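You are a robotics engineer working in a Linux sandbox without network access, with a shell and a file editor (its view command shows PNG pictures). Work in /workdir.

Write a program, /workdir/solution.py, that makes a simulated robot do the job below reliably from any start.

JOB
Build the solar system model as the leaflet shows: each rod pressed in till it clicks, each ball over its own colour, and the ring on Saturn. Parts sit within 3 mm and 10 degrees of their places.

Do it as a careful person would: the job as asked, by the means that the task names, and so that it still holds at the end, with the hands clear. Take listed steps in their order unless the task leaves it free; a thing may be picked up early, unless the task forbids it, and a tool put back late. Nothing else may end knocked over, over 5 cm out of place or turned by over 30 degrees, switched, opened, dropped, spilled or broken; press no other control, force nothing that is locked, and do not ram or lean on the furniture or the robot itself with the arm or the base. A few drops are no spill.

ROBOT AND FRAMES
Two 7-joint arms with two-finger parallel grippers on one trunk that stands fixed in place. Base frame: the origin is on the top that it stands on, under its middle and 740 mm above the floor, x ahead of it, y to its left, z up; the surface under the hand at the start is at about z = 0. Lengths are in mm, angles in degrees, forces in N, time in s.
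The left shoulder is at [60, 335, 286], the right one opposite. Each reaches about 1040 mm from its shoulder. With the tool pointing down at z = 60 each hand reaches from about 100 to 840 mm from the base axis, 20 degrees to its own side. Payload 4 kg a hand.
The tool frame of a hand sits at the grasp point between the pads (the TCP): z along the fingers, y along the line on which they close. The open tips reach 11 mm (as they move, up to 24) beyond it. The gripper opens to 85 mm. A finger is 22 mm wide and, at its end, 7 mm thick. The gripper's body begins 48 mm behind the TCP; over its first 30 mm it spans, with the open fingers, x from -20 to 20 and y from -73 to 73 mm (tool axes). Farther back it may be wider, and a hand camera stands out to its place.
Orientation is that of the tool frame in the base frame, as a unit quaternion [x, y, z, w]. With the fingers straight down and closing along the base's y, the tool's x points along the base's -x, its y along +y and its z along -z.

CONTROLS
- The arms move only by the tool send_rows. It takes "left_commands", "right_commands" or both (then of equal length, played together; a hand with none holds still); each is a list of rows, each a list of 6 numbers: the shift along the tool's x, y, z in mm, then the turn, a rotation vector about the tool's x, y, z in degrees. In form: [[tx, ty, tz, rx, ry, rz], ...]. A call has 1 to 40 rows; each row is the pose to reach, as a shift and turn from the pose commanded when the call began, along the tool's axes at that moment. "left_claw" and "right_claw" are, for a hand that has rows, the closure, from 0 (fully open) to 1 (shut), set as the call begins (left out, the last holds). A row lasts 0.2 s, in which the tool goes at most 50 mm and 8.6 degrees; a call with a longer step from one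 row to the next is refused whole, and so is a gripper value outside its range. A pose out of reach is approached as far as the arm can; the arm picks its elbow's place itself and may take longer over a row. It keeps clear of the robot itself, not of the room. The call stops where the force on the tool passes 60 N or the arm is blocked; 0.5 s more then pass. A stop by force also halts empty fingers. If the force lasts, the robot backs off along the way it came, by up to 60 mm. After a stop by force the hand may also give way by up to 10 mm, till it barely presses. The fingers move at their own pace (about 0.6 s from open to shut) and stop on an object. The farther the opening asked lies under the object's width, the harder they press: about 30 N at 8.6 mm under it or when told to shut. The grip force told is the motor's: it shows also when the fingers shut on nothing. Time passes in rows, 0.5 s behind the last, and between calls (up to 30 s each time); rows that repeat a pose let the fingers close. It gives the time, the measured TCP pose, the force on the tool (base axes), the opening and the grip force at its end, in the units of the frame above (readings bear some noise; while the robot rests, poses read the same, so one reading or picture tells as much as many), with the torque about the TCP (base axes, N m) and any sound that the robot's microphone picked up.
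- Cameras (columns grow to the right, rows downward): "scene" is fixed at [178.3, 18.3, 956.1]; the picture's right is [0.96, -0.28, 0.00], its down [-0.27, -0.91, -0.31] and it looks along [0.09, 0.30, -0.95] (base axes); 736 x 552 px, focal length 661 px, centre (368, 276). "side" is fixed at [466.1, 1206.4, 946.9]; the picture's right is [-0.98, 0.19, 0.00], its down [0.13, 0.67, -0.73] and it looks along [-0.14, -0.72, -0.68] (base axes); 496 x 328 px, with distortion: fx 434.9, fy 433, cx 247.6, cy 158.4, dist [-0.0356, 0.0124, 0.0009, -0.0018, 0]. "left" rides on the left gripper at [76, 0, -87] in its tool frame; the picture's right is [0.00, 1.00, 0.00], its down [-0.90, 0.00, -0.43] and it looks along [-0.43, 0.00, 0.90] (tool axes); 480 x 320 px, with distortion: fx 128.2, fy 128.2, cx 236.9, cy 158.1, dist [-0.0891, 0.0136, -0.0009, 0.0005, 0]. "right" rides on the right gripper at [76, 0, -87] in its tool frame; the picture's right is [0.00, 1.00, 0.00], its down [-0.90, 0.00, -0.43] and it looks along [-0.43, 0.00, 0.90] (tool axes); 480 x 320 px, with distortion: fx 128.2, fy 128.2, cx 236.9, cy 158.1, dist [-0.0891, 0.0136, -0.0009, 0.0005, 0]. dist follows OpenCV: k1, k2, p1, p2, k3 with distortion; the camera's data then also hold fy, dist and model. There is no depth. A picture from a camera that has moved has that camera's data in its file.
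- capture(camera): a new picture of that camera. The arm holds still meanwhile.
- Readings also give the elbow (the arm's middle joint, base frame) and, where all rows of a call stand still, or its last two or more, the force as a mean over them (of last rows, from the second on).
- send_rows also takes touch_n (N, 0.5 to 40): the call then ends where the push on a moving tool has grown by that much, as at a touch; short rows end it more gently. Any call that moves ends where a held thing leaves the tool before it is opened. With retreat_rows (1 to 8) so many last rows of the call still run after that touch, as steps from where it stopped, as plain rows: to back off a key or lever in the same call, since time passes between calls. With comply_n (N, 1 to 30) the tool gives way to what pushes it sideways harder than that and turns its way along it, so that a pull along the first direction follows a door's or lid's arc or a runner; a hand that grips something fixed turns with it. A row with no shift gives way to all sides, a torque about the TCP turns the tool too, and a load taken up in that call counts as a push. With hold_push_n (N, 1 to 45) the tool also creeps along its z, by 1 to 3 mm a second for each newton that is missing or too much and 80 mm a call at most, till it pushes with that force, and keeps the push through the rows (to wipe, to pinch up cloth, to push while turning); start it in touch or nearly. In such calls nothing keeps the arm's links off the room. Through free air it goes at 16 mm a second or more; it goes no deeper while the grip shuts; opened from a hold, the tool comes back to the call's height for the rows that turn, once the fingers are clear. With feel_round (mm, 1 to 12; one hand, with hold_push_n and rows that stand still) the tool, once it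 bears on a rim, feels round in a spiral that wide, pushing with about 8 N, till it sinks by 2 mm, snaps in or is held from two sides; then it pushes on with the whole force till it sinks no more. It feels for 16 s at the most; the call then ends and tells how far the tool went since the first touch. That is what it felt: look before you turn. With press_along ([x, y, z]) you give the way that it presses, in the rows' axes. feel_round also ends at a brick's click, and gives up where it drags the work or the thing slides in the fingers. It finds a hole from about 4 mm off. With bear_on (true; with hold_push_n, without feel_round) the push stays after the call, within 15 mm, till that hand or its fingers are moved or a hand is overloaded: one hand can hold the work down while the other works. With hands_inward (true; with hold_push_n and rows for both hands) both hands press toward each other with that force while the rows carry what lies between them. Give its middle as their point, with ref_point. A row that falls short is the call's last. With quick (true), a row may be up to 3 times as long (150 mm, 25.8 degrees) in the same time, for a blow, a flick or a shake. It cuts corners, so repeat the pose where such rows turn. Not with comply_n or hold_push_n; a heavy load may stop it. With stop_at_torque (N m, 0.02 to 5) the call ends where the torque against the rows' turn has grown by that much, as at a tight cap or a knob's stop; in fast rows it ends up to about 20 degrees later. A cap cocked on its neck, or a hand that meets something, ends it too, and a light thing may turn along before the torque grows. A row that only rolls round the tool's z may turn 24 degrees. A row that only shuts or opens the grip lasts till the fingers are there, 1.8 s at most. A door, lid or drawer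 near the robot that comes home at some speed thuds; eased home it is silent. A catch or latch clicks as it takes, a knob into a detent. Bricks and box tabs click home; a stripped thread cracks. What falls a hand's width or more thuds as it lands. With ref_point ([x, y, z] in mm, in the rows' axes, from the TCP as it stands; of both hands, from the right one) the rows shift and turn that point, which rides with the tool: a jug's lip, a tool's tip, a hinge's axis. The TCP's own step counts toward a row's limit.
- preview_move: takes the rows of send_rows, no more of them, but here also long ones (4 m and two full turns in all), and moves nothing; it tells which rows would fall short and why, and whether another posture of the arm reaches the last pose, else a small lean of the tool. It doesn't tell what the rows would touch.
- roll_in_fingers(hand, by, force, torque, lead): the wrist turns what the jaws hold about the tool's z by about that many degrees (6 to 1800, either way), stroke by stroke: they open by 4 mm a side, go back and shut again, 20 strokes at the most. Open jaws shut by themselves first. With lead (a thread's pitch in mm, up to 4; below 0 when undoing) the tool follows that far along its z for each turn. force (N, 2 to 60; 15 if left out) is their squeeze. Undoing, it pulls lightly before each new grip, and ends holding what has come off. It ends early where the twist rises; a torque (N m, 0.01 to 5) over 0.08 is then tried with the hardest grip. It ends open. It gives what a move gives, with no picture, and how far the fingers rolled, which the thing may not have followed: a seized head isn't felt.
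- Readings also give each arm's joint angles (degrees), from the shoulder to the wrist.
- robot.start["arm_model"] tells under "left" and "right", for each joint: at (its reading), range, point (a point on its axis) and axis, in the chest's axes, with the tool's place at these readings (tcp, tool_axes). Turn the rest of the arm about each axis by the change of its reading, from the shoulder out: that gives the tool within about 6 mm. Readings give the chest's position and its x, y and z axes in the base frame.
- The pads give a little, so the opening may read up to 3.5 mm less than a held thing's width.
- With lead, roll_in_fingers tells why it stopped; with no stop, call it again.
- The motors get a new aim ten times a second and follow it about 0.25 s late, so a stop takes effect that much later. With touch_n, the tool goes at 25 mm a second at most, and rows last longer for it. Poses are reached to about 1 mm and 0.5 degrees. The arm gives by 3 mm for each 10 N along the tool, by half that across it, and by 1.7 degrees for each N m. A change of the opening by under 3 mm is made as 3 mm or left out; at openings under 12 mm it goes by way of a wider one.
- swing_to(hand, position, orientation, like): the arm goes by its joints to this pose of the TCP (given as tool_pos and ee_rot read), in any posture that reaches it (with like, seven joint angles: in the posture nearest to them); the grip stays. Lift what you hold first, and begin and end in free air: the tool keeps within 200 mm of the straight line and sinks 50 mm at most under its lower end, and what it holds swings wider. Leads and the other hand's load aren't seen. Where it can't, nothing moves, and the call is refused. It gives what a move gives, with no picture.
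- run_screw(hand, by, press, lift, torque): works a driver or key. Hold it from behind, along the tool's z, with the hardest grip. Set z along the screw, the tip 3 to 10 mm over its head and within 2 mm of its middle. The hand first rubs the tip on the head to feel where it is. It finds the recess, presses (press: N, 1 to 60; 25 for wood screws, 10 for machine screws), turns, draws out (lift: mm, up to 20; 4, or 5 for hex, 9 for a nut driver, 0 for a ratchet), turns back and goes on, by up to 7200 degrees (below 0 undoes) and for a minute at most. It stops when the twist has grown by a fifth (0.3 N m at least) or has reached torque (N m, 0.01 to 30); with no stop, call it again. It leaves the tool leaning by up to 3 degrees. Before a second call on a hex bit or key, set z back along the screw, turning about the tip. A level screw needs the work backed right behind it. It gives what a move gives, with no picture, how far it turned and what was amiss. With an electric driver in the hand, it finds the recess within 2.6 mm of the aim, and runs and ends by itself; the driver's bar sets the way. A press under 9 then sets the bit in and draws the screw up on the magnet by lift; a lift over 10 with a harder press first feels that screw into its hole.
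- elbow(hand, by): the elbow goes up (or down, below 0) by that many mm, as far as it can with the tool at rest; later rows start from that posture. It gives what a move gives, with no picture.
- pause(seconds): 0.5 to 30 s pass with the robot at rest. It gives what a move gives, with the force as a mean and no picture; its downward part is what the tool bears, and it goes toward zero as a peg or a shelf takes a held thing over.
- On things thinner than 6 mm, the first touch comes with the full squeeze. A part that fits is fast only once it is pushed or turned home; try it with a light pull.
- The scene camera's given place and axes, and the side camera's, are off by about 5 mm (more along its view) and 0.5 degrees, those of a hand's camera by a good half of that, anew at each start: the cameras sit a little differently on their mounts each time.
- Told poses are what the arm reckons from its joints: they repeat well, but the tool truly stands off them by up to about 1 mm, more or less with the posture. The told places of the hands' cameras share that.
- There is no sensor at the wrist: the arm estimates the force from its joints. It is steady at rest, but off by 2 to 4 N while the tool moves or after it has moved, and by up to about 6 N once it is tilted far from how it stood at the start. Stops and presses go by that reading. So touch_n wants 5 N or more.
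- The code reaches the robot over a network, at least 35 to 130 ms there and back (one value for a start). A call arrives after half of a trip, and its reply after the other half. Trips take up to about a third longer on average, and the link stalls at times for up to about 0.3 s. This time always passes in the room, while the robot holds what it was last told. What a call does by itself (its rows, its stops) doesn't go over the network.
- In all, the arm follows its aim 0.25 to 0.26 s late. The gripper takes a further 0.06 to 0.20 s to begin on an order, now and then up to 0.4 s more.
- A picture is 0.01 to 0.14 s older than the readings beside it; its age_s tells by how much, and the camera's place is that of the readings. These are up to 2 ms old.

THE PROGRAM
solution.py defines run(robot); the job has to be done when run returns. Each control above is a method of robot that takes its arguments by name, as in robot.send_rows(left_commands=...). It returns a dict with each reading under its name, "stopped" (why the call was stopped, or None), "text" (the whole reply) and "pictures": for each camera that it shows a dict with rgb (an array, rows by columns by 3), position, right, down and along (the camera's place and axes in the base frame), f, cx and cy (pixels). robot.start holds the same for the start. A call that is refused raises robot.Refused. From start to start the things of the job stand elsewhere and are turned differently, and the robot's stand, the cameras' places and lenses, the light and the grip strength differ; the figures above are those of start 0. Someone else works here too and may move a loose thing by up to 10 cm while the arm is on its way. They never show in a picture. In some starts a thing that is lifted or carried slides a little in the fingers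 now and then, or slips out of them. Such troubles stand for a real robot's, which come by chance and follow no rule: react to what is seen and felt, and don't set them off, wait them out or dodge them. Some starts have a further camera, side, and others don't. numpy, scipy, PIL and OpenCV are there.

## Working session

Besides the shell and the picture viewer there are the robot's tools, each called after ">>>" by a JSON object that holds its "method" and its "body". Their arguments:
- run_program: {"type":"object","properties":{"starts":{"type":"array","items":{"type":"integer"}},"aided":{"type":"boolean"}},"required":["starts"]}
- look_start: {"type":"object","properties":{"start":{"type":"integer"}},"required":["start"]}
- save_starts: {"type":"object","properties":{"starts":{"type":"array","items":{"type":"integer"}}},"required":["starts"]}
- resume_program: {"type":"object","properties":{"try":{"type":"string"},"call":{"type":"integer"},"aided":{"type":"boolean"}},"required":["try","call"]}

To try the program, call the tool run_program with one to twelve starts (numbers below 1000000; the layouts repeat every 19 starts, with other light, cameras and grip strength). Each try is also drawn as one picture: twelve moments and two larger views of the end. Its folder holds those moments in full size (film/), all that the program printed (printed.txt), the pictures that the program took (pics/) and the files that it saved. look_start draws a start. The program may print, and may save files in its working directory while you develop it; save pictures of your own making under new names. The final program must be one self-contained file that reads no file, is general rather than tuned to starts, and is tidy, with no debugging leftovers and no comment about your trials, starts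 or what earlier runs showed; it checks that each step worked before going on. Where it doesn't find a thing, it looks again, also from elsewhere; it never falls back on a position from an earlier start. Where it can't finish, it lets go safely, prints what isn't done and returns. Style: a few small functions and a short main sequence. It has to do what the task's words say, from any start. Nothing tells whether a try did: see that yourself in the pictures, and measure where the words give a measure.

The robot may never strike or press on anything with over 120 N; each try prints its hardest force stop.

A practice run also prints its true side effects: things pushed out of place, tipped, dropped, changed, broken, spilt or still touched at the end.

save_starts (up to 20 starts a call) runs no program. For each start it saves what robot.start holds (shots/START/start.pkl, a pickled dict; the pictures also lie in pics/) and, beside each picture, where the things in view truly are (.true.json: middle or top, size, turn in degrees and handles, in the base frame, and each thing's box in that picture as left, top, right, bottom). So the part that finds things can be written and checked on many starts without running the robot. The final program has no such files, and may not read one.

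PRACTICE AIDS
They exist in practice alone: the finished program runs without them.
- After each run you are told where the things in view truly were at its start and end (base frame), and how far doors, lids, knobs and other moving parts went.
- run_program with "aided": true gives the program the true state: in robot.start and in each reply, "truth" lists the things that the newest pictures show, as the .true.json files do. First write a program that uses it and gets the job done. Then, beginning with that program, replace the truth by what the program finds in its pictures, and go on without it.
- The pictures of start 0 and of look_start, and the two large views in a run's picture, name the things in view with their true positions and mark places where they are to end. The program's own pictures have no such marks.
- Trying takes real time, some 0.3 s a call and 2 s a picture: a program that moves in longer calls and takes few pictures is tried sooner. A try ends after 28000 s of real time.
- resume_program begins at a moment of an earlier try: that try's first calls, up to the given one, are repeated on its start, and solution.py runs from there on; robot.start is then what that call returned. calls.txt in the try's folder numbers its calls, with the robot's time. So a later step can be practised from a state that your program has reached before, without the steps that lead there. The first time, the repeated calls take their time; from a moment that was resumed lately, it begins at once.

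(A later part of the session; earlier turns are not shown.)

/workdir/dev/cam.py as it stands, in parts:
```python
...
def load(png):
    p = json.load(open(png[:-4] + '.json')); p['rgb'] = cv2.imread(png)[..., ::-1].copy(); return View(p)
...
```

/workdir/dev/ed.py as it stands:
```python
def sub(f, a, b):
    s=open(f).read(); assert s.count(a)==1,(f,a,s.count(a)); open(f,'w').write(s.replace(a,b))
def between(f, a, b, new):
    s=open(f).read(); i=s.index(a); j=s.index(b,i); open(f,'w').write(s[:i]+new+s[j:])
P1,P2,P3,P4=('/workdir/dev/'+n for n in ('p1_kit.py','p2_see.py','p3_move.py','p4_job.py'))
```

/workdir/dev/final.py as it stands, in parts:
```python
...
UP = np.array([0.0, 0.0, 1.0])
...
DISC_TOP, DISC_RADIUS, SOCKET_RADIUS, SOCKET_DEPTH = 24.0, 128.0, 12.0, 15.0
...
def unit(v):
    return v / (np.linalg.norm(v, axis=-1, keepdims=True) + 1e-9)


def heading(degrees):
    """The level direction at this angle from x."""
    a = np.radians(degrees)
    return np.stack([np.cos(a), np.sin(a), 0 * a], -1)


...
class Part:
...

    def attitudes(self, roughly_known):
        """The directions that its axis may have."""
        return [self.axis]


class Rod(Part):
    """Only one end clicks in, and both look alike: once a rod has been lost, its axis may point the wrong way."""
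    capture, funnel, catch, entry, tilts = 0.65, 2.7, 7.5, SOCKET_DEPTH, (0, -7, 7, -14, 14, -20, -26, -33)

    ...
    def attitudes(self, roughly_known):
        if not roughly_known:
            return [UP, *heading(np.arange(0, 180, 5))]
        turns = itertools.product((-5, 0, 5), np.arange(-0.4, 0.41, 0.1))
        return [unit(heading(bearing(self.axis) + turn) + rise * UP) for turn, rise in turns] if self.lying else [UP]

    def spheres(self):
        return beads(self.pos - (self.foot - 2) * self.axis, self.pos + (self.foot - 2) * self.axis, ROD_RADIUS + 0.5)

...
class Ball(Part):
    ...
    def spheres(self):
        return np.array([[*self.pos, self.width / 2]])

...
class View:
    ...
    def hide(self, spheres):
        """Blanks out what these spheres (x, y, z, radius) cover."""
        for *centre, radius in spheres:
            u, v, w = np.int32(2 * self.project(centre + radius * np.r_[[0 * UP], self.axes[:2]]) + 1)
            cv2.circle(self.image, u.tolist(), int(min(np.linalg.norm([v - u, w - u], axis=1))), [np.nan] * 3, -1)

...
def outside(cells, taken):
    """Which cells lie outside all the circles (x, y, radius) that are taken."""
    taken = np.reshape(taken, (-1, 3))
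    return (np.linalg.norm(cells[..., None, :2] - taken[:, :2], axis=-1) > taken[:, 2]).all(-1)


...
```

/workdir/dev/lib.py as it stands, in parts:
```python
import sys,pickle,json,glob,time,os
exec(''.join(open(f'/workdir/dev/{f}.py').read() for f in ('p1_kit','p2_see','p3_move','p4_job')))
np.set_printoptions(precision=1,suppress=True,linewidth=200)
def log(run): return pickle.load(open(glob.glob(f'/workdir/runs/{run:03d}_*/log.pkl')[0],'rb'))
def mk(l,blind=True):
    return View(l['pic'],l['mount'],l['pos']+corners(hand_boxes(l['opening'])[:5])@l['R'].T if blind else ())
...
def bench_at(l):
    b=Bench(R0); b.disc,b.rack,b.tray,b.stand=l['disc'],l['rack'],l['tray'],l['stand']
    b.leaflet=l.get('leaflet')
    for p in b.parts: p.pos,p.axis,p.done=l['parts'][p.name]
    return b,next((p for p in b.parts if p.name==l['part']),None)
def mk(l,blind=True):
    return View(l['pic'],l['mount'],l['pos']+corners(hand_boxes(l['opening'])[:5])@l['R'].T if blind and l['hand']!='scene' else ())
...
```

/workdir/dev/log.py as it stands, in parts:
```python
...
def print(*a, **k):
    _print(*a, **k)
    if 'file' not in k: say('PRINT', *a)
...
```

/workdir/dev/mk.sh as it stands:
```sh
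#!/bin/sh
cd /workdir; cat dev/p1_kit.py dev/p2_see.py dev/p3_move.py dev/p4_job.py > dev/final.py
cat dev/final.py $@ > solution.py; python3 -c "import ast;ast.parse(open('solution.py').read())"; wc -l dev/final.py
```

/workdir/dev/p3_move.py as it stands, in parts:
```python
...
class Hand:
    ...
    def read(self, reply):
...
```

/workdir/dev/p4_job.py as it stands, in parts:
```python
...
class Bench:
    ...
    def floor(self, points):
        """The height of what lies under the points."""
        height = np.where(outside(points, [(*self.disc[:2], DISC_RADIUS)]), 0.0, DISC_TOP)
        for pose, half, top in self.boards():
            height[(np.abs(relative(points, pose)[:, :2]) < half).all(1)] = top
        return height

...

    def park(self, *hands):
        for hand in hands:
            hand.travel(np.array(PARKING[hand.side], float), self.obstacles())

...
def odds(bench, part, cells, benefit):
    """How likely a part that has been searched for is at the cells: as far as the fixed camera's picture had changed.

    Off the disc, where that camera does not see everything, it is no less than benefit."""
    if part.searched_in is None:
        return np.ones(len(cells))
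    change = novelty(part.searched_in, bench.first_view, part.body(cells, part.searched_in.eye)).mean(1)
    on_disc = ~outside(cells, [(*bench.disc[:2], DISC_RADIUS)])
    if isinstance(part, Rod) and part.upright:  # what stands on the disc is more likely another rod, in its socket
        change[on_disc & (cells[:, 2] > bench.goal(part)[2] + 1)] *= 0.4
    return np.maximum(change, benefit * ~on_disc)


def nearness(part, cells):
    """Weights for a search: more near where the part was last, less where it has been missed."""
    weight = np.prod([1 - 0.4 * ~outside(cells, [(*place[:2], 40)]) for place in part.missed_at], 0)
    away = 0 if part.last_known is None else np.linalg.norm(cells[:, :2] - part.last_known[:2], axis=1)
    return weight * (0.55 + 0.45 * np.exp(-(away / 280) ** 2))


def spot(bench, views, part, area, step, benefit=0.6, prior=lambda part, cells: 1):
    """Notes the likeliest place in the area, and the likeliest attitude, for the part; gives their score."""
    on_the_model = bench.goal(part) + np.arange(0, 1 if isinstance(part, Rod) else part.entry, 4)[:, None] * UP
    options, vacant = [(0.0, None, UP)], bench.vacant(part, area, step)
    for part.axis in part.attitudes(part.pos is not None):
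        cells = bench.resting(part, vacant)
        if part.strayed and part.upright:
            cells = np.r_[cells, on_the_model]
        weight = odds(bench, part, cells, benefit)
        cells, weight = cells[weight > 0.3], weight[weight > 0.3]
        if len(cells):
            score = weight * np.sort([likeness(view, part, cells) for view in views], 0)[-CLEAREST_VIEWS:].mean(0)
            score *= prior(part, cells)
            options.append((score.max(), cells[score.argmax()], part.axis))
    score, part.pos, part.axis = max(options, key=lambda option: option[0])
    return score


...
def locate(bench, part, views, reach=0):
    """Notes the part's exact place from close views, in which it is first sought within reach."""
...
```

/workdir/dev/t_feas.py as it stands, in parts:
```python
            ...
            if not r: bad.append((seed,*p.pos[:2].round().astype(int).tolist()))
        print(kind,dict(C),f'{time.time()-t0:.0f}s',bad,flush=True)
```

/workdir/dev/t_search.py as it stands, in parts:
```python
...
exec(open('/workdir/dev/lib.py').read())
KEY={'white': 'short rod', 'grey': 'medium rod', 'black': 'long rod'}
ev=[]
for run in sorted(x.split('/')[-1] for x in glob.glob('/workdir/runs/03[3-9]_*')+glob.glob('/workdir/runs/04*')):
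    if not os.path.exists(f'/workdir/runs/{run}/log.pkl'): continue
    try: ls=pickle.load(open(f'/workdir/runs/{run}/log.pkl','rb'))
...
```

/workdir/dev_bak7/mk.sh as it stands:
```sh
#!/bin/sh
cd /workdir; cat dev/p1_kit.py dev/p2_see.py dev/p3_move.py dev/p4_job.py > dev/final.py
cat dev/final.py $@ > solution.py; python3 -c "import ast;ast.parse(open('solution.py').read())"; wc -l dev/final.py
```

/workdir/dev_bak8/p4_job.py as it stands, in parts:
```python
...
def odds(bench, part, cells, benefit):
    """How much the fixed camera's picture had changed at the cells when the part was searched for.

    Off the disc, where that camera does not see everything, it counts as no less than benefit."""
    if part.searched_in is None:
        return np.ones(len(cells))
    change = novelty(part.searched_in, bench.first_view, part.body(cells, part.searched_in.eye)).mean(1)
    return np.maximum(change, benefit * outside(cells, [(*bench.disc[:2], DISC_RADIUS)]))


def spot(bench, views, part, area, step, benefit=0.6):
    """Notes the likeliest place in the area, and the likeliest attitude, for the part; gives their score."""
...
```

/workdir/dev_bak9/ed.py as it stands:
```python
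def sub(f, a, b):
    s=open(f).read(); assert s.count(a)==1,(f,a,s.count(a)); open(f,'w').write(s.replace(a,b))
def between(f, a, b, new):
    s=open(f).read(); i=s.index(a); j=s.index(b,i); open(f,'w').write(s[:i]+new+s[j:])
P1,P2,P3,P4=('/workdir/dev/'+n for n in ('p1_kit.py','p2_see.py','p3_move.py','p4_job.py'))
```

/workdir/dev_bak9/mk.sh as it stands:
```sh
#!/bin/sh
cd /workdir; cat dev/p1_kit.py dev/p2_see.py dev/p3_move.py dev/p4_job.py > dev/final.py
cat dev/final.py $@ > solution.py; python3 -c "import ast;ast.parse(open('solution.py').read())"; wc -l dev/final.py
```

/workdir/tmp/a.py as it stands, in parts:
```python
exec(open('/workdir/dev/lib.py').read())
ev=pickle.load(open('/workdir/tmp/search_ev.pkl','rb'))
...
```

View /workdir/tmp/m1.png

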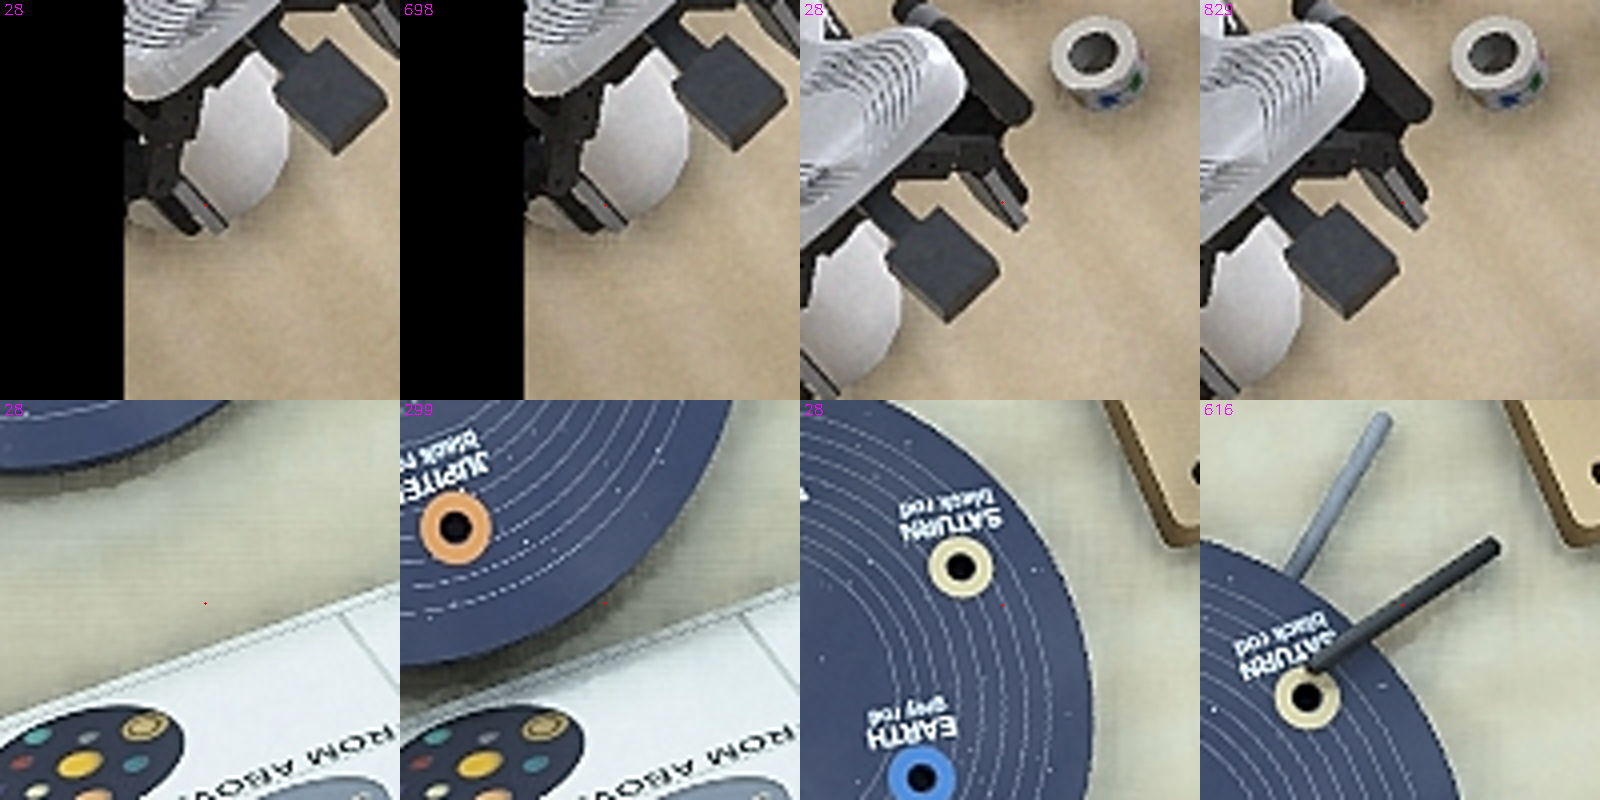

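```bash
cd /workdir && cat > tmp/e.py <<'E'
exec(open('/workdir/dev/ed.py').read())
between(P4, '    on_disc = ~outside(cells', 'def nearness(', '''    return np.maximum(change, benefit * outside(cells, [(*bench.disc[:2], DISC_RADIUS)]))


''')
sub(P4, '''    def park(self, *hands):''', '''    def poise(self, part, cells):
        """How readily the part stays as it is at the cells: a rod seldom stands free, or slopes unless from a board."""
        if part.lying:
            drop = self.floor(cells + part.foot * part.axis) - self.floor(cells - part.foot * part.axis)
            return np.where(drop * part.axis[2] > 0, 1, np.exp(-(part.axis[2] / 0.28) ** 2))
        return np.where(isinstance(part, Rod) & (cells[:, 2] - part.foot > self.floor(cells) - 1), 0.7, 1)

    def park(self, *hands):''')
sub(P4, "weight = odds(bench, part, cells, benefit)\n", "weight = odds(bench, part, cells, benefit) * bench.poise(part, cells)\n")
between(P1, '''    def attitudes(self, roughly_known):
        if not''', '    def spheres(self):\n        return beads', '''    def attitudes(self, roughly_known):
        if not roughly_known:
            propped = np.tan(np.arcsin(DISC_TOP / (1.5 * self.foot)))
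            return [UP, *heading(np.arange(0, 180, 5)), *unit(heading(np.arange(0, 360, 7.5)) + propped * UP)]
        turns = itertools.product((-0.09, 0, 0.09), np.arange(-0.3, 0.31, 0.1))
        return [unit(self.axis + a * np.cross(UP, self.axis) + b * UP) for a, b in turns] if self.lying else [UP]

''')
E
python3 tmp/e.py; sed -n '/^def spot(/,/^def find_parts/p' dev/p4_job.py; cat > dev/t_exam.py <<'E'
# replays logged close looks at strayed rods; usage: t_exam.py srcdir
import sys
exec(open('/workdir/dev/lib.py').read().replace('/workdir/dev/','/workdir/'+sys.argv[1]+'/'))
KEY={'white': 'short rod', 'grey': 'medium rod', 'black': 'long rod'}
def dec(l):
    if 'jpg' in l['pic']: l['pic']['rgb']=cv2.imdecode(l['pic'].pop('jpg'),cv2.IMREAD_UNCHANGED)
    return l
SC=[]; _s=spot
def spot(*a,**k): r=_s(*a,**k); SC.append(round(float(r),2)); return r
for run in sorted(x.split('/')[-1] for x in glob.glob('/workdir/runs/03[67]_*')+glob.glob('/workdir/runs/040*')):
    ls=pickle.load(open(f'/workdir/runs/{run}/log.pkl','rb')); seen=[]
    for (st,name),g in itertools.groupby(ls,lambda l:(l['stage'],l['part'])):
        g=[l for l in g if l['hand']!='scene'][:6]
        if st!='examine' or 'rod' not in name or not g: continue
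        b,p=bench_at(g[0])
        if p.pos is None: continue
        for r,x in zip(b.rods,g[0]['nests']):
            r.nest=x
        known=[r.pos for r in b.rods if r is not p and r.pos is not None]
        c=[t for m in g for t in m['truth'] or [] if t['name']==KEY[name.split()[0]] and min(np.linalg.norm(np.array(t['centre'])-k) for k in known)>12 and np.linalg.norm((t['centre']-p.pos)[:2])<65]
        t=np.array(c[0]['centre']) if c else p.pos
        if any(np.linalg.norm(t-s)<10 for s in seen): continue
        seen.append(t); views=[mk(dec(l)) for l in g]; others=b.known(p); p.strayed=p.lost=True; at=p.pos
        for v in views: v.hide(others[np.linalg.norm(others[:, :3] - v.eye, axis=1) < np.linalg.norm(p.pos - v.eye)])
        SC.clear(); t0=time.time()
        try: locate(b,p,views,50); r=f"err {(p.pos-t).round().astype(int).tolist()} tilt {np.degrees(np.arccos(abs(p.axis[2]))):.0f}"
        except Setback: r='MISS'
        print(run[1:3]+run[-4:],g[0]['call'],name[:5],*([t.round().astype(int).tolist(),c[0]['tilt']] if c else ['none']),'|',SC,r,f'{time.time()-t0:.0f}s',flush=True)
E
(timeout 560 python3 dev/t_exam.py dev_bak9 > tmp/s0.txt 2>&1 & timeout 560 python3 dev/t_exam.py dev > tmp/s1.txt 2>&1; wait); paste -d' ' tmp/s0.txt <(cut -d'|' -f2 tmp/s1.txt | sed 's/^/|/') | tr -d ','
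```

```text
def spot(bench, views, part, area, step, benefit=0.6, prior=lambda part, cells: 1):
    """Notes the likeliest place in the area, and the likeliest attitude, for the part; gives their score."""
    on_the_model = bench.goal(part) + np.arange(0, 1 if isinstance(part, Rod) else part.entry, 4)[:, None] * UP
    options, vacant = [(0.0, None, UP)], bench.vacant(part, area, step)
    for part.axis in part.attitudes(part.pos is not None):
        cells = bench.resting(part, vacant)
        if part.strayed and part.upright:
            cells = np.r_[cells, on_the_model]
        weight = odds(bench, part, cells, benefit) * bench.poise(part, cells)
        cells, weight = cells[weight > 0.3], weight[weight > 0.3]
        if len(cells):
            score = weight * np.sort([likeness(view, part, cells) for view in views], 0)[-CLEAREST_VIEWS:].mean(0)
            score *= prior(part, cells)
            options.append((score.max(), cells[score.argmax()], part.axis))
    score, part.pos, part.axis = max(options, key=lambda option: option[0])
    return score


def find_parts(bench, view):
36t221 186 grey  [353 364 64] 0 | [0.85 0.85] err [0 0 2] tilt 0 1s | [0.59 0.59] err [0 0 2] tilt 0 2s
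Traceback (most recent call last): |Traceback (most recent call last):
  File "/workdir/dev/t_exam.py" line 11 in <module> |  File "/workdir/dev/t_exam.py" line 11 in <module>
    ls=pickle.load(open(f'/workdir/runs/{run}/log.pkl''rb')); seen=[] |    ls=pickle.load(open(f'/workdir/runs/{run}/log.pkl''rb')); seen=[]
FileNotFoundError: [Errno 2] No such file or directory: '/workdir/runs/036_start223/log.pkl' |FileNotFoundError: [Errno 2] No such file or directory: '/workdir/runs/036_start223/log.pkl'
```

```bash
cd /workdir && sed -i "s|^    ls=pickle.load(open(f'/workdir/runs/{run}/log.pkl','rb')); seen=\[\]|    if not os.path.exists(f'/workdir/runs/{run}/log.pkl'): continue\n&|" dev/t_exam.py && (timeout 560 python3 dev/t_exam.py dev_bak9 > tmp/s0.txt 2>&1 & timeout 560 python3 dev/t_exam.py dev > tmp/s1.txt 2>&1; wait); paste -d' ' tmp/s0.txt <(cut -d'|' -f2 tmp/s1.txt | sed 's/^/|/') | tr -d ',' | sed 's/ [0-9]*s//g; s/err //g; s/tilt //g'
```

```text
36t221 186 grey  [353 364 64] 0 | [0.85 0.85] [0 0 2] 0 | [0.59 0.59] [0 0 2] 0
36t224 170 grey  [465 512 28] 90 | [0.81 0.79] [0 0 0] 90 | [0.81 0.79] [0 0 0] 90
36t225 53 white [422 464 4] 90 | [0.7 0.71] [1 -1 0] 90 | [0.7 0.71] [0 -1 0] 90
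36t225 614 white none | [0.39 0.42] [8 4 0] 0 | [0.3 0.32] MISS
36t225 674 white [389 503 4] 90 | [0.51 0.53] [6 -7 0] 90 | [0.51 0.52] [0 1 0] 90
36t225 699 white none | [0.85 0.87] [-2 0 0] 0 | [0.59 0.61] [-2 0 0] 0
36t225 834 white none | [0.46 0.47] [11 -7 0] 0 | [0.32 0.33] [11 -7 0] 0
36t225 859 white none | [0.44 0.45] [-1 39 0] 0 | [0.36 0.36] MISS
36t225 1390 white none | [0.34 0.34] [23 -7 0] 0 | [0.28 0.28] MISS
36t225 1417 white none | [0.34 0.35] MISS | [0.3 0.33] MISS
36t225 1445 white none | [0.37 0.36] MISS | [0.26 0.25] MISS
36t225 1471 white none | [0.36 0.36] [-1 -3 -25] 90 | [0.36 0.36] [-1 -3 -25] 90
36t225 1552 white none | [0.37 0.4] MISS | [0.37 0.4] MISS
36t225 1578 white none | [0.3 0.31] MISS | [0.3 0.31] MISS
36t225 1628 white none | [0.43 0.47] [6 12 0] 0 | [0.34 0.36] MISS
36t225 1655 white none | [0.33 0.35] [-20 30 0] 0 | [0.26 0.31] MISS
36t225 1683 white none | [0.3 0.29] MISS | [0.21] MISS
36t226 224 grey  [438 530 64] 0 | [0.83 0.86] [0 0 0] 0 | [0.58 0.6] [0 0 0] 0
36t226 340 black none | [0.59 0.59] [6 -1 0] 90 | [0.59 0.59] [6 -1 0] 90
36t226 1306 black none | [0.27 0.29] MISS | [0.2] MISS
36t226 1333 black none | [0.26 0.24] MISS | [0.18] MISS
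36t226 1358 black none | [0.56 0.6] [15 -52 -47] 90 | [0.56 0.6] [15 -52 -47] 90
36t226 1383 black none | [0.55 0.57] [-4 -40 -47] 90 | [0.55 0.57] [-4 -40 -47] 90
37t231 87 white none | [0.76 0.75] [0 1 2] 0 | [0.53 0.53] [0 1 2] 0
37t231 239 grey  [382 458 40] 0 | [0.82 0.82] [0 -1 0] 0 | [0.58 0.57] [0 -1 0] 0
37t231 352 black [437 450 51] 0 | [0.86 0.85] [0 0 0] 0 | [0.6 0.6] [0 0 0] 0
37t232 191 grey  [328 331 28] 90 | [0.76 0.78] [0 1 0] 90 | [0.76 0.78] [0 1 0] 90
37t232 273 grey  [421 456 4] 90 | [0.59 0.6] [-1 1 0] 90 | [0.59 0.6] [-1 1 0] 90
37t232 1085 black none | [0.81 0.84] [1 0 1] 0 | [0.56 0.58] [1 0 1] 0
37t234 92 white none | [0.67 0.68] [1 2 0] 90 | [0.67 0.68] [1 2 0] 90
37t234 187 white none | [0.8 0.8] [-1 1 0] 0 | [0.81 0.82] [-1 1 0] 0
37t234 233 white none | [0.18] MISS | [0.18] MISS
37t234 262 white none | [0.24] MISS | [0.22] MISS
37t234 289 white none | [0.36 0.38] [44 -58 -25] 90 | [0.36 0.38] [44 -58 -25] 90
37t234 313 white none | [0.12] MISS | [0.12] MISS
37t234 574 white none | [0.37 0.37] [-16 14 0] 0 | [0.32 0.35] MISS
37t234 602 white none | [0.41 0.39] MISS | [0.37 0.42] MISS
37t234 628 white none | [0.38 0.38] MISS | [0.37 0.39] [56 20 -27] 86
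37t234 655 white none | [0.4 0.41] [-36 21 0] 0 | [0.38 0.4] MISS
37t234 680 white none | [0.35 0.37] [11 -72 -25] 90 | [0.35 0.37] [11 -72 -25] 90
37t234 707 white none | [0.38 0.37] MISS | [0.3 0.31] MISS
37t234 967 white none | [0.44 0.44] MISS | [0.34 0.34] [-39 19 -25] 90
37t234 992 white none | [0.37 0.38] [-43 10 0] 0 | [0.29 0.26] MISS
37t234 1020 white none | [0.4 0.43] [-46 -29 0] 0 | [0.39 0.42] MISS
37t234 1045 white none | [0.31 0.28] MISS | [0.25] MISS
37t234 1072 white none | [0.39 0.39] [-47 28 -25] 90 | [0.39 0.39] [-47 28 -25] 90
37t234 1099 white none | [0.39 0.42] [32 -15 1] 0 | [0.37 0.4] MISS
37t234 1127 white none | [0.35 0.43] [-49 37 -1] 0 | [0.25] MISS
37t234 1154 white none | [0.37 0.37] MISS | [0.26 0.26] MISS
37t234 1181 white none | [0.44 0.44] [23 18 0] 0 | [0.42 0.42] MISS
37t234 1209 white none | [0.43 0.47] [-12 -4 0] 0 | [0.38 0.4] MISS
37t234 1234 white none | [0.45 0.47] [-41 17 0] 0 | [0.34 0.37] MISS
37t234 1262 white none | [0.62 0.65] [4 -8 0] 90 | [0.62 0.62] [5 -9 0] 90
37t235 83 white none | [0.48 0.5] [-2 -1 0] 90 | [0.48 0.5] [-2 -1 0] 90
37t235 182 white none | [0.67 0.67] [0 1 0] 0 | [0.67 0.68] [0 1 0] 0
37t235 227 white none | [0.49 0.48] [4 0 0] 90 | [0.49 0.48] [4 0 0] 90
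37t235 255 white none | [0.47 0.47] [23 21 -25] 90 | [0.47 0.47] [23 21 -25] 90
37t235 284 white none | [0.49 0.5] [10 8 -25] 90 | [0.49 0.5] [10 7 -25] 90
37t235 311 white none | [0.46 0.46] [-3 -13 0] 90 | [0.46 0.46] [-3 -14 0] 90
37t235 431 grey  [345 347 28] 90 | [0.49 0.5] [-1 0 0] 90 | [0.49 0.5] [-1 0 0] 90
37t235 581 black [387 495 4] 90 | [0.45 0.45] [0 -1 0] 90 | [0.45 0.45] [0 -1 0] 90
37t235 617 black none | [0.0] MISS | [0.0] MISS
37t235 716 black none | [0.67 0.71] [5 6 0] 0 | [0.47 0.49] [5 6 0] 0
37t235 777 white none | [0.42 0.43] MISS | [0.42 0.43] MISS
37t235 802 white none | [0.37 0.38] [25 -42 -25] 90 | [0.37 0.38] [25 -42 -25] 90
37t235 828 white none | [0.36 0.36] [38 -1 -25] 90 | [0.36 0.36] [38 -1 -25] 90
37t235 854 white none | [0.52 0.56] [42 23 -49] 90 | [0.52 0.52] [42 24 -49] 90
37t235 879 white none | [0.4 0.41] [45 -51 -25] 90 | [0.4 0.41] [45 -51 -25] 90
37t235 901 white none | [0.37 0.36] [16 -17 -25] 90 | [0.37 0.36] [16 -17 -25] 90
37t235 967 black none | [0.24] MISS | [0.24] MISS
37t235 998 black none | [0.24] MISS | [0.24] MISS
37t235 1029 black none | [0.23] MISS | [0.23] MISS
37t235 1060 black none | [0.17] MISS | [0.17] MISS
37t235 1415 white none | [0.36 0.42] MISS | [0.36 0.42] [-66 -22 -49] 90
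37t235 1440 white none | [0.37 0.43] MISS | [0.37 0.4] MISS
37t235 1467 white none | [0.24] MISS | [0.19] MISS
37t235 1494 white none | [0.37 0.43] [-2 -4 -27] 88 | [0.37 0.43] [-2 -4 -27] 88
37t238 218 grey  [356 385 28] 90 | [0.63 0.62] [1 1 0] 90 | [0.63 0.62] [1 1 0] 90
37t238 379 black [408 418 28] 90 | [0.57 0.56] [1 1 0] 90 | [0.57 0.56] [1 1 0] 90
37t238 499 black none | [0.65 0.64] [-3 -1 0] 90 | [0.65 0.64] [-3 -1 0] 90
37t238 532 black none | [0.63 0.64] [12 26 -47] 90 | [0.63 0.64] [12 26 -47] 90
37t238 562 black none | [0.56 0.59] [-6 -16 0] 90 | [0.56 0.59] [-6 -16 0] 90
37t238 592 black none | [0.67 0.67] [-12 -31 0] 90 | [0.67 0.67] [-12 -31 0] 90
37t238 625 black none | [0.64 0.68] [-18 -52 0] 90 | [0.64 0.68] [-18 -52 0] 90
37t238 782 grey  none | [0.37 0.4] MISS | [0.36 0.36] MISS
37t238 808 grey  none | [0.37 0.39] MISS | [0.37 0.39] [-42 -53 -36] 90
37t238 837 grey  none | [0.34 0.36] [9 -16 -36] 90 | [0.34 0.34] MISS
37t238 866 black none | [0.49 0.49] [15 -21 -24] 90 | [0.49 0.49] [15 -21 -24] 90
37t238 895 black none | [0.52 0.54] [12 -33 -24] 90 | [0.52 0.54] [12 -33 -24] 90
37t238 926 black none | [0.16] MISS | [0.16] MISS
37t238 959 black none | [0.18] MISS | [0.18] MISS
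37t238 991 black none | [0.15] MISS | [0.15] MISS
40t241 53 white [399 556 28] 90 | [0.88 0.88] [-1 1 0] 90 | [0.88 0.88] [-1 1 0] 90
40t241 360 grey  [428 529 64] 0 | [0.78 0.8] [0 0 1] 0 | [0.54 0.56] [0 0 1] 0
40t241 439 black [382 498 4] 90 | [0.65 0.67] [1 0 0] 90 | [0.65 0.67] [1 0 0] 90
40t241 496 black [395 486 4] 90 | [0.51 0.53] [0 0 0] 90 | [0.51 0.53] [0 0 0] 90
40t241 560 black [406 474 4] 90 | [0.59 0.59] [1 0 0] 90 | [0.59 0.59] [1 0 0] 90
40t241 625 black [421 463 4] 90 | [0.28 0.46] MISS | [0.28 0.4] MISS
40t241 913 black none | [0.61 0.66] [-3 2 0] 90 | [0.61 0.67] [-3 2 -2] 86
40t241 1040 black none | [0.51 0.59] [0 2 0] 90 | [0.51 0.59] [0 2 -5] 82
40t241 1075 black none | [0.37 0.44] [-40 -16 24] 90 | [0.44 0.45] [-21 -22 16] 70
40t241 1324 black none | [0.14] MISS | [0.13] MISS
40t242 87 white none | [0.9 0.9] [5 0 2] 0 | [0.63 0.63] [5 0 2] 0
40t242 387 black none | [0.7 0.73] [-2 1 0] 90 | [0.7 0.73] [-2 1 0] 90
40t243 57 white [274 229 28] 90 | [0.77 0.76] [-1 0 0] 90 | [0.77 0.76] [-1 0 0] 90
40t243 235 white none | [0.86 0.86] [0 0 0] 90 | [0.86 0.86] [0 0 0] 90
40t243 332 white none | [0.62 0.62] [-1 1 1] 0 | [0.66 0.68] [-1 1 1] 0
40t243 379 white none | [0.52 0.53] [-2 -1 -7] 90 | [0.52 0.53] [-2 -1 -7] 90
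40t243 497 grey  [519 369 4] 90 | [0.76 0.78] [0 1 0] 90 | [0.76 0.78] [0 1 0] 90
40t243 721 black none | [0.36 0.38] [-22 25 0] 90 | [0.36 0.38] [-22 25 0] 90
40t243 753 black none | [0.32 0.34] MISS | [0.32 0.34] MISS
40t243 785 black none | [0.28 0.31] MISS | [0.28 0.31] MISS
40t243 818 black none | [0.22] MISS | [0.22] MISS
40t243 904 black none | [0.54 0.54] [-1 0 0] 90 | [0.54 0.54] [-1 0 0] 90
40t243 1007 black none | [0.64 0.64] [-1 0 0] 0 | [0.64 0.66] [-1 0 0] 0
40t244 188 grey  [367 463 40] 0 | [0.8 0.8] [0 0 0] 0 | [0.56 0.56] [0 0 0] 0
40t244 306 black [388 409 28] 90 | [0.64 0.64] [2 1 0] 90 | [0.64 0.64] [2 1 0] 90
40t244 1125 black none | [0.73 0.76] [-2 -2 0] 90 | [0.73 0.76] [-2 -2 0] 90
40t244 1251 black none | [0.66 0.67] [0 -2 15] 0 | [0.7 0.7] [0 -2 0] 0
40t244 1297 black none | [0.63 0.63] [-1 0 0] 0 | [0.71 0.73] [0 0 -15] 0
40t245 180 grey  [339 379 28] 90 | [0.69 0.68] [0 0 0] 90 | [0.69 0.68] [0 0 0] 90
40t245 280 grey  [321 304 49] 180 | [0.69 0.69] [0 0 0] 0 | [0.69 0.69] [0 0 0] 0
40t245 326 grey  [647 504 4] 90 | [0.76 0.76] [0 0 0] 90 | [0.76 0.76] [0 0 0] 90
40t246 54 white [291 420 28] 90 | [0.89 0.91] [0 0 0] 90 | [0.89 0.91] [0 0 0] 90
40t246 153 white [276 242 38] 180 | [0.89 0.89] [0 0 0] 0 | [0.89 0.89] [0 0 0] 0
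40t246 205 white [600 554 4] 90 | [0.71 0.7] [1 -1 0] 90 | [0.71 0.7] [1 -1 0] 90
40t246 364 white none | [0.71 0.74] [0 0 0] 90 | [0.71 0.74] [0 0 0] 90
40t246 495 white none | [0.73 0.73] [0 0 0] 0 | [0.8 0.8] [0 0 0] 0
40t246 700 grey  [326 325 28] 90 | [0.72 0.73] [0 1 0] 90 | [0.72 0.73] [0 1 0] 90
40t246 831 grey  [416 500 64] 0 | [0.83 0.84] [0 0 1] 0 | [0.66 0.57] [0 0 1] 0
40t246 912 black [424 453 51] 0 | [0.85 0.83] [0 0 0] 0 | [0.59 0.58] [0 0 0] 0
40t246 1028 black none | [0.6 0.6] [2 0 0] 90 | [0.6 0.6] [2 0 0] 90
40t246 1172 black none | [0.77 0.77] [-1 0 1] 0 | [0.77 0.77] [-1 0 1] 0
40t246 1224 black none | [0.82 0.83] [0 0 0] 90 | [0.82 0.83] [0 0 0] 90
40t247 52 white none | [0.37 0.37] [-36 -30 0] 90 | [0.37 0.37] [-36 -30 0] 90
40t247 75 white none | [0.37 0.37] MISS | [0.37 0.37] MISS
40t247 99 white none | [0.3 0.35] MISS | [0.31 0.31] MISS
40t247 121 white none | [0.39 0.39] [-7 -3 0] 90 | [0.39 0.39] [-7 -3 0] 90
40t247 302 grey  [438 499 28] 90 | [0.51 0.5] [1 1 0] 90 | [0.51 0.5] [1 1 0] 90
40t247 406 grey  [334 302 49] 180 | [0.43 0.41] [1 0 15] 0 | [0.38 0.39] [-2 6 1] 0
40t247 453 grey  [620 509 4] 90 | [0.47 0.47] [0 0 0] 90 | [0.47 0.47] [0 0 0] 90
40t247 541 grey  [374 420 4] 90 | [0.4 0.41] MISS | [0.4 0.41] MISS
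40t247 567 grey  none | [0.37 0.38] MISS | [0.37 0.36] MISS
40t247 626 black [414 387 21] 70 | [0.15] MISS | [0.39 0.4] [0 1 0] 70
40t247 659 black none | [0.12] MISS | [0.12] MISS
40t247 691 black none | [0.12] MISS | [0.12] MISS
40t247 724 black none | [0.35 0.36] [26 3 11] 81 | [0.35 0.35] [25 5 0] 90
40t247 813 black none | [0.42 0.45] [0 4 0] 90 | [0.42 0.45] [0 4 0] 90
40t247 923 black none | [0.4 0.42] [2 -2 15] 0 | [0.41 0.44] [2 -2 0] 0
40t247 1025 white none | [0.34 0.34] MISS | [0.34 0.34] MISS
40t247 1054 white none | [0.35 0.35] MISS | [0.35 0.35] MISS
40t247 1080 white none | [0.4 0.42] MISS | [0.4 0.41] MISS
40t247 1104 white none | [0.42 0.42] MISS | [0.42 0.42] MISS
40t247 1134 white none | [0.34 0.34] MISS | [0.34 0.34] MISS
40t247 1490 black none | [0.31 0.31] MISS | [0.31 0.31] MISS
40t248 93 white none | [0.37 0.39] MISS | [0.37 0.38] MISS
40t248 124 white none | [0.34 0.36] MISS | [0.34 0.36] MISS
40t248 155 white none | [0.34 0.33] MISS | [0.32 0.32] MISS
40t248 185 white none | [0.4 0.4] MISS | [0.4 0.4] [-12 3 0] 90
40t248 396 black none | [0.85 0.84] [0 1 0] 90 | [0.85 0.84] [0 1 0] 90
40t248 453 black none | [0.75 0.75] [0 0 0] 0 | [0.75 0.75] [0 0 0] 0
40t248 501 black none | [0.84 0.84] [0 0 0] 90 | [0.84 0.84] [0 0 0] 90
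40t248 572 black none | [0.66 0.67] [-3 3 0] 90 | [0.66 0.67] [-3 3 0] 89
40t248 679 black none | [0.74 0.74] [0 0 0] 0 | [0.74 0.74] [0 0 0] 0
40t248 769 black none | [0.77 0.78] [-5 1 0] 90 | [0.77 0.78] [-5 1 0] 90
40t248 1038 white none | [0.32 0.33] MISS | [0.32 0.33] MISS
40t248 1073 white none | [0.34 0.28] MISS | [0.24] MISS
40t248 1105 white none | [0.43 0.46] [-52 -12 25] 0 | [0.4 0.4] MISS
40t248 1139 white none | [0.35 0.36] MISS | [0.35 0.36] MISS
40t248 1172 white none | [0.32 0.32] MISS | [0.32 0.32] MISS
```

```bash
cd /workdir && sh dev/mk.sh && awk 'length>120' solution.py; for f in runs/*/printed.txt; do n=$(grep -c "slipped" $f); [ $n -gt 0 ] && echo -n "$(basename $(dirname $f)):$n "; done; echo; (timeout 500 python3 dev/t_dry.py 0 3 7 11 > tmp/s0.txt 2>&1 & timeout 500 python3 dev/t_feas.py rod-gap,rod-table 14 > tmp/s1.txt 2>&1; wait); cut -c1-170 tmp/s0.txt tmp/s1.txt
```

```text
1610 dev/final.py
018_start4:1 025_start17:2 027_start14:1 031_start102:1 031_start103:1 031_start106:1 032_start208:2 032_start211:3 036_start225:1 036_start226:1 036_start227:4 037_start232:1 037_start238:1 040_start247:1 040_start248:1 
0 swings 102 vias 2 bend 138.5 40s nep:r35 ura:r18 mar:r45 ear:r18 ven:r30 mer:r30 sat:r25 jup:r30 sun:r35
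3 swings 102 vias 1 bend 139.9 34s nep:r35 ura:r30 mar:r35 ear:r18 ven:r25 mer:r35 sat:r25 jup:r30 sun:r35
7 swings 101 vias 1 bend 140.4 28s nep:r35 ura:r30 mar:r35 ear:r25 ven:r35 mer:r30 sat:r30 jup:r30 sun:r35
11 swings 102 vias 2 bend 140.9 27s nep:r35 ura:r30 mar:r35 ear:r18 ven:r35 mer:r35 sat:r30 jup:r30 sun:r35
rod-gap {'grip': 13, 'later grip': 1} 4s []
rod-table {'grip': 10, None: 3, 'nudge1': 1} 20s [(7, 88, 409), (9, 434, -65), (11, 74, -3)]
```

```bash
cd /workdir && sh dev/mk.sh dev/log.py
```

```text
1610 dev/final.py
```

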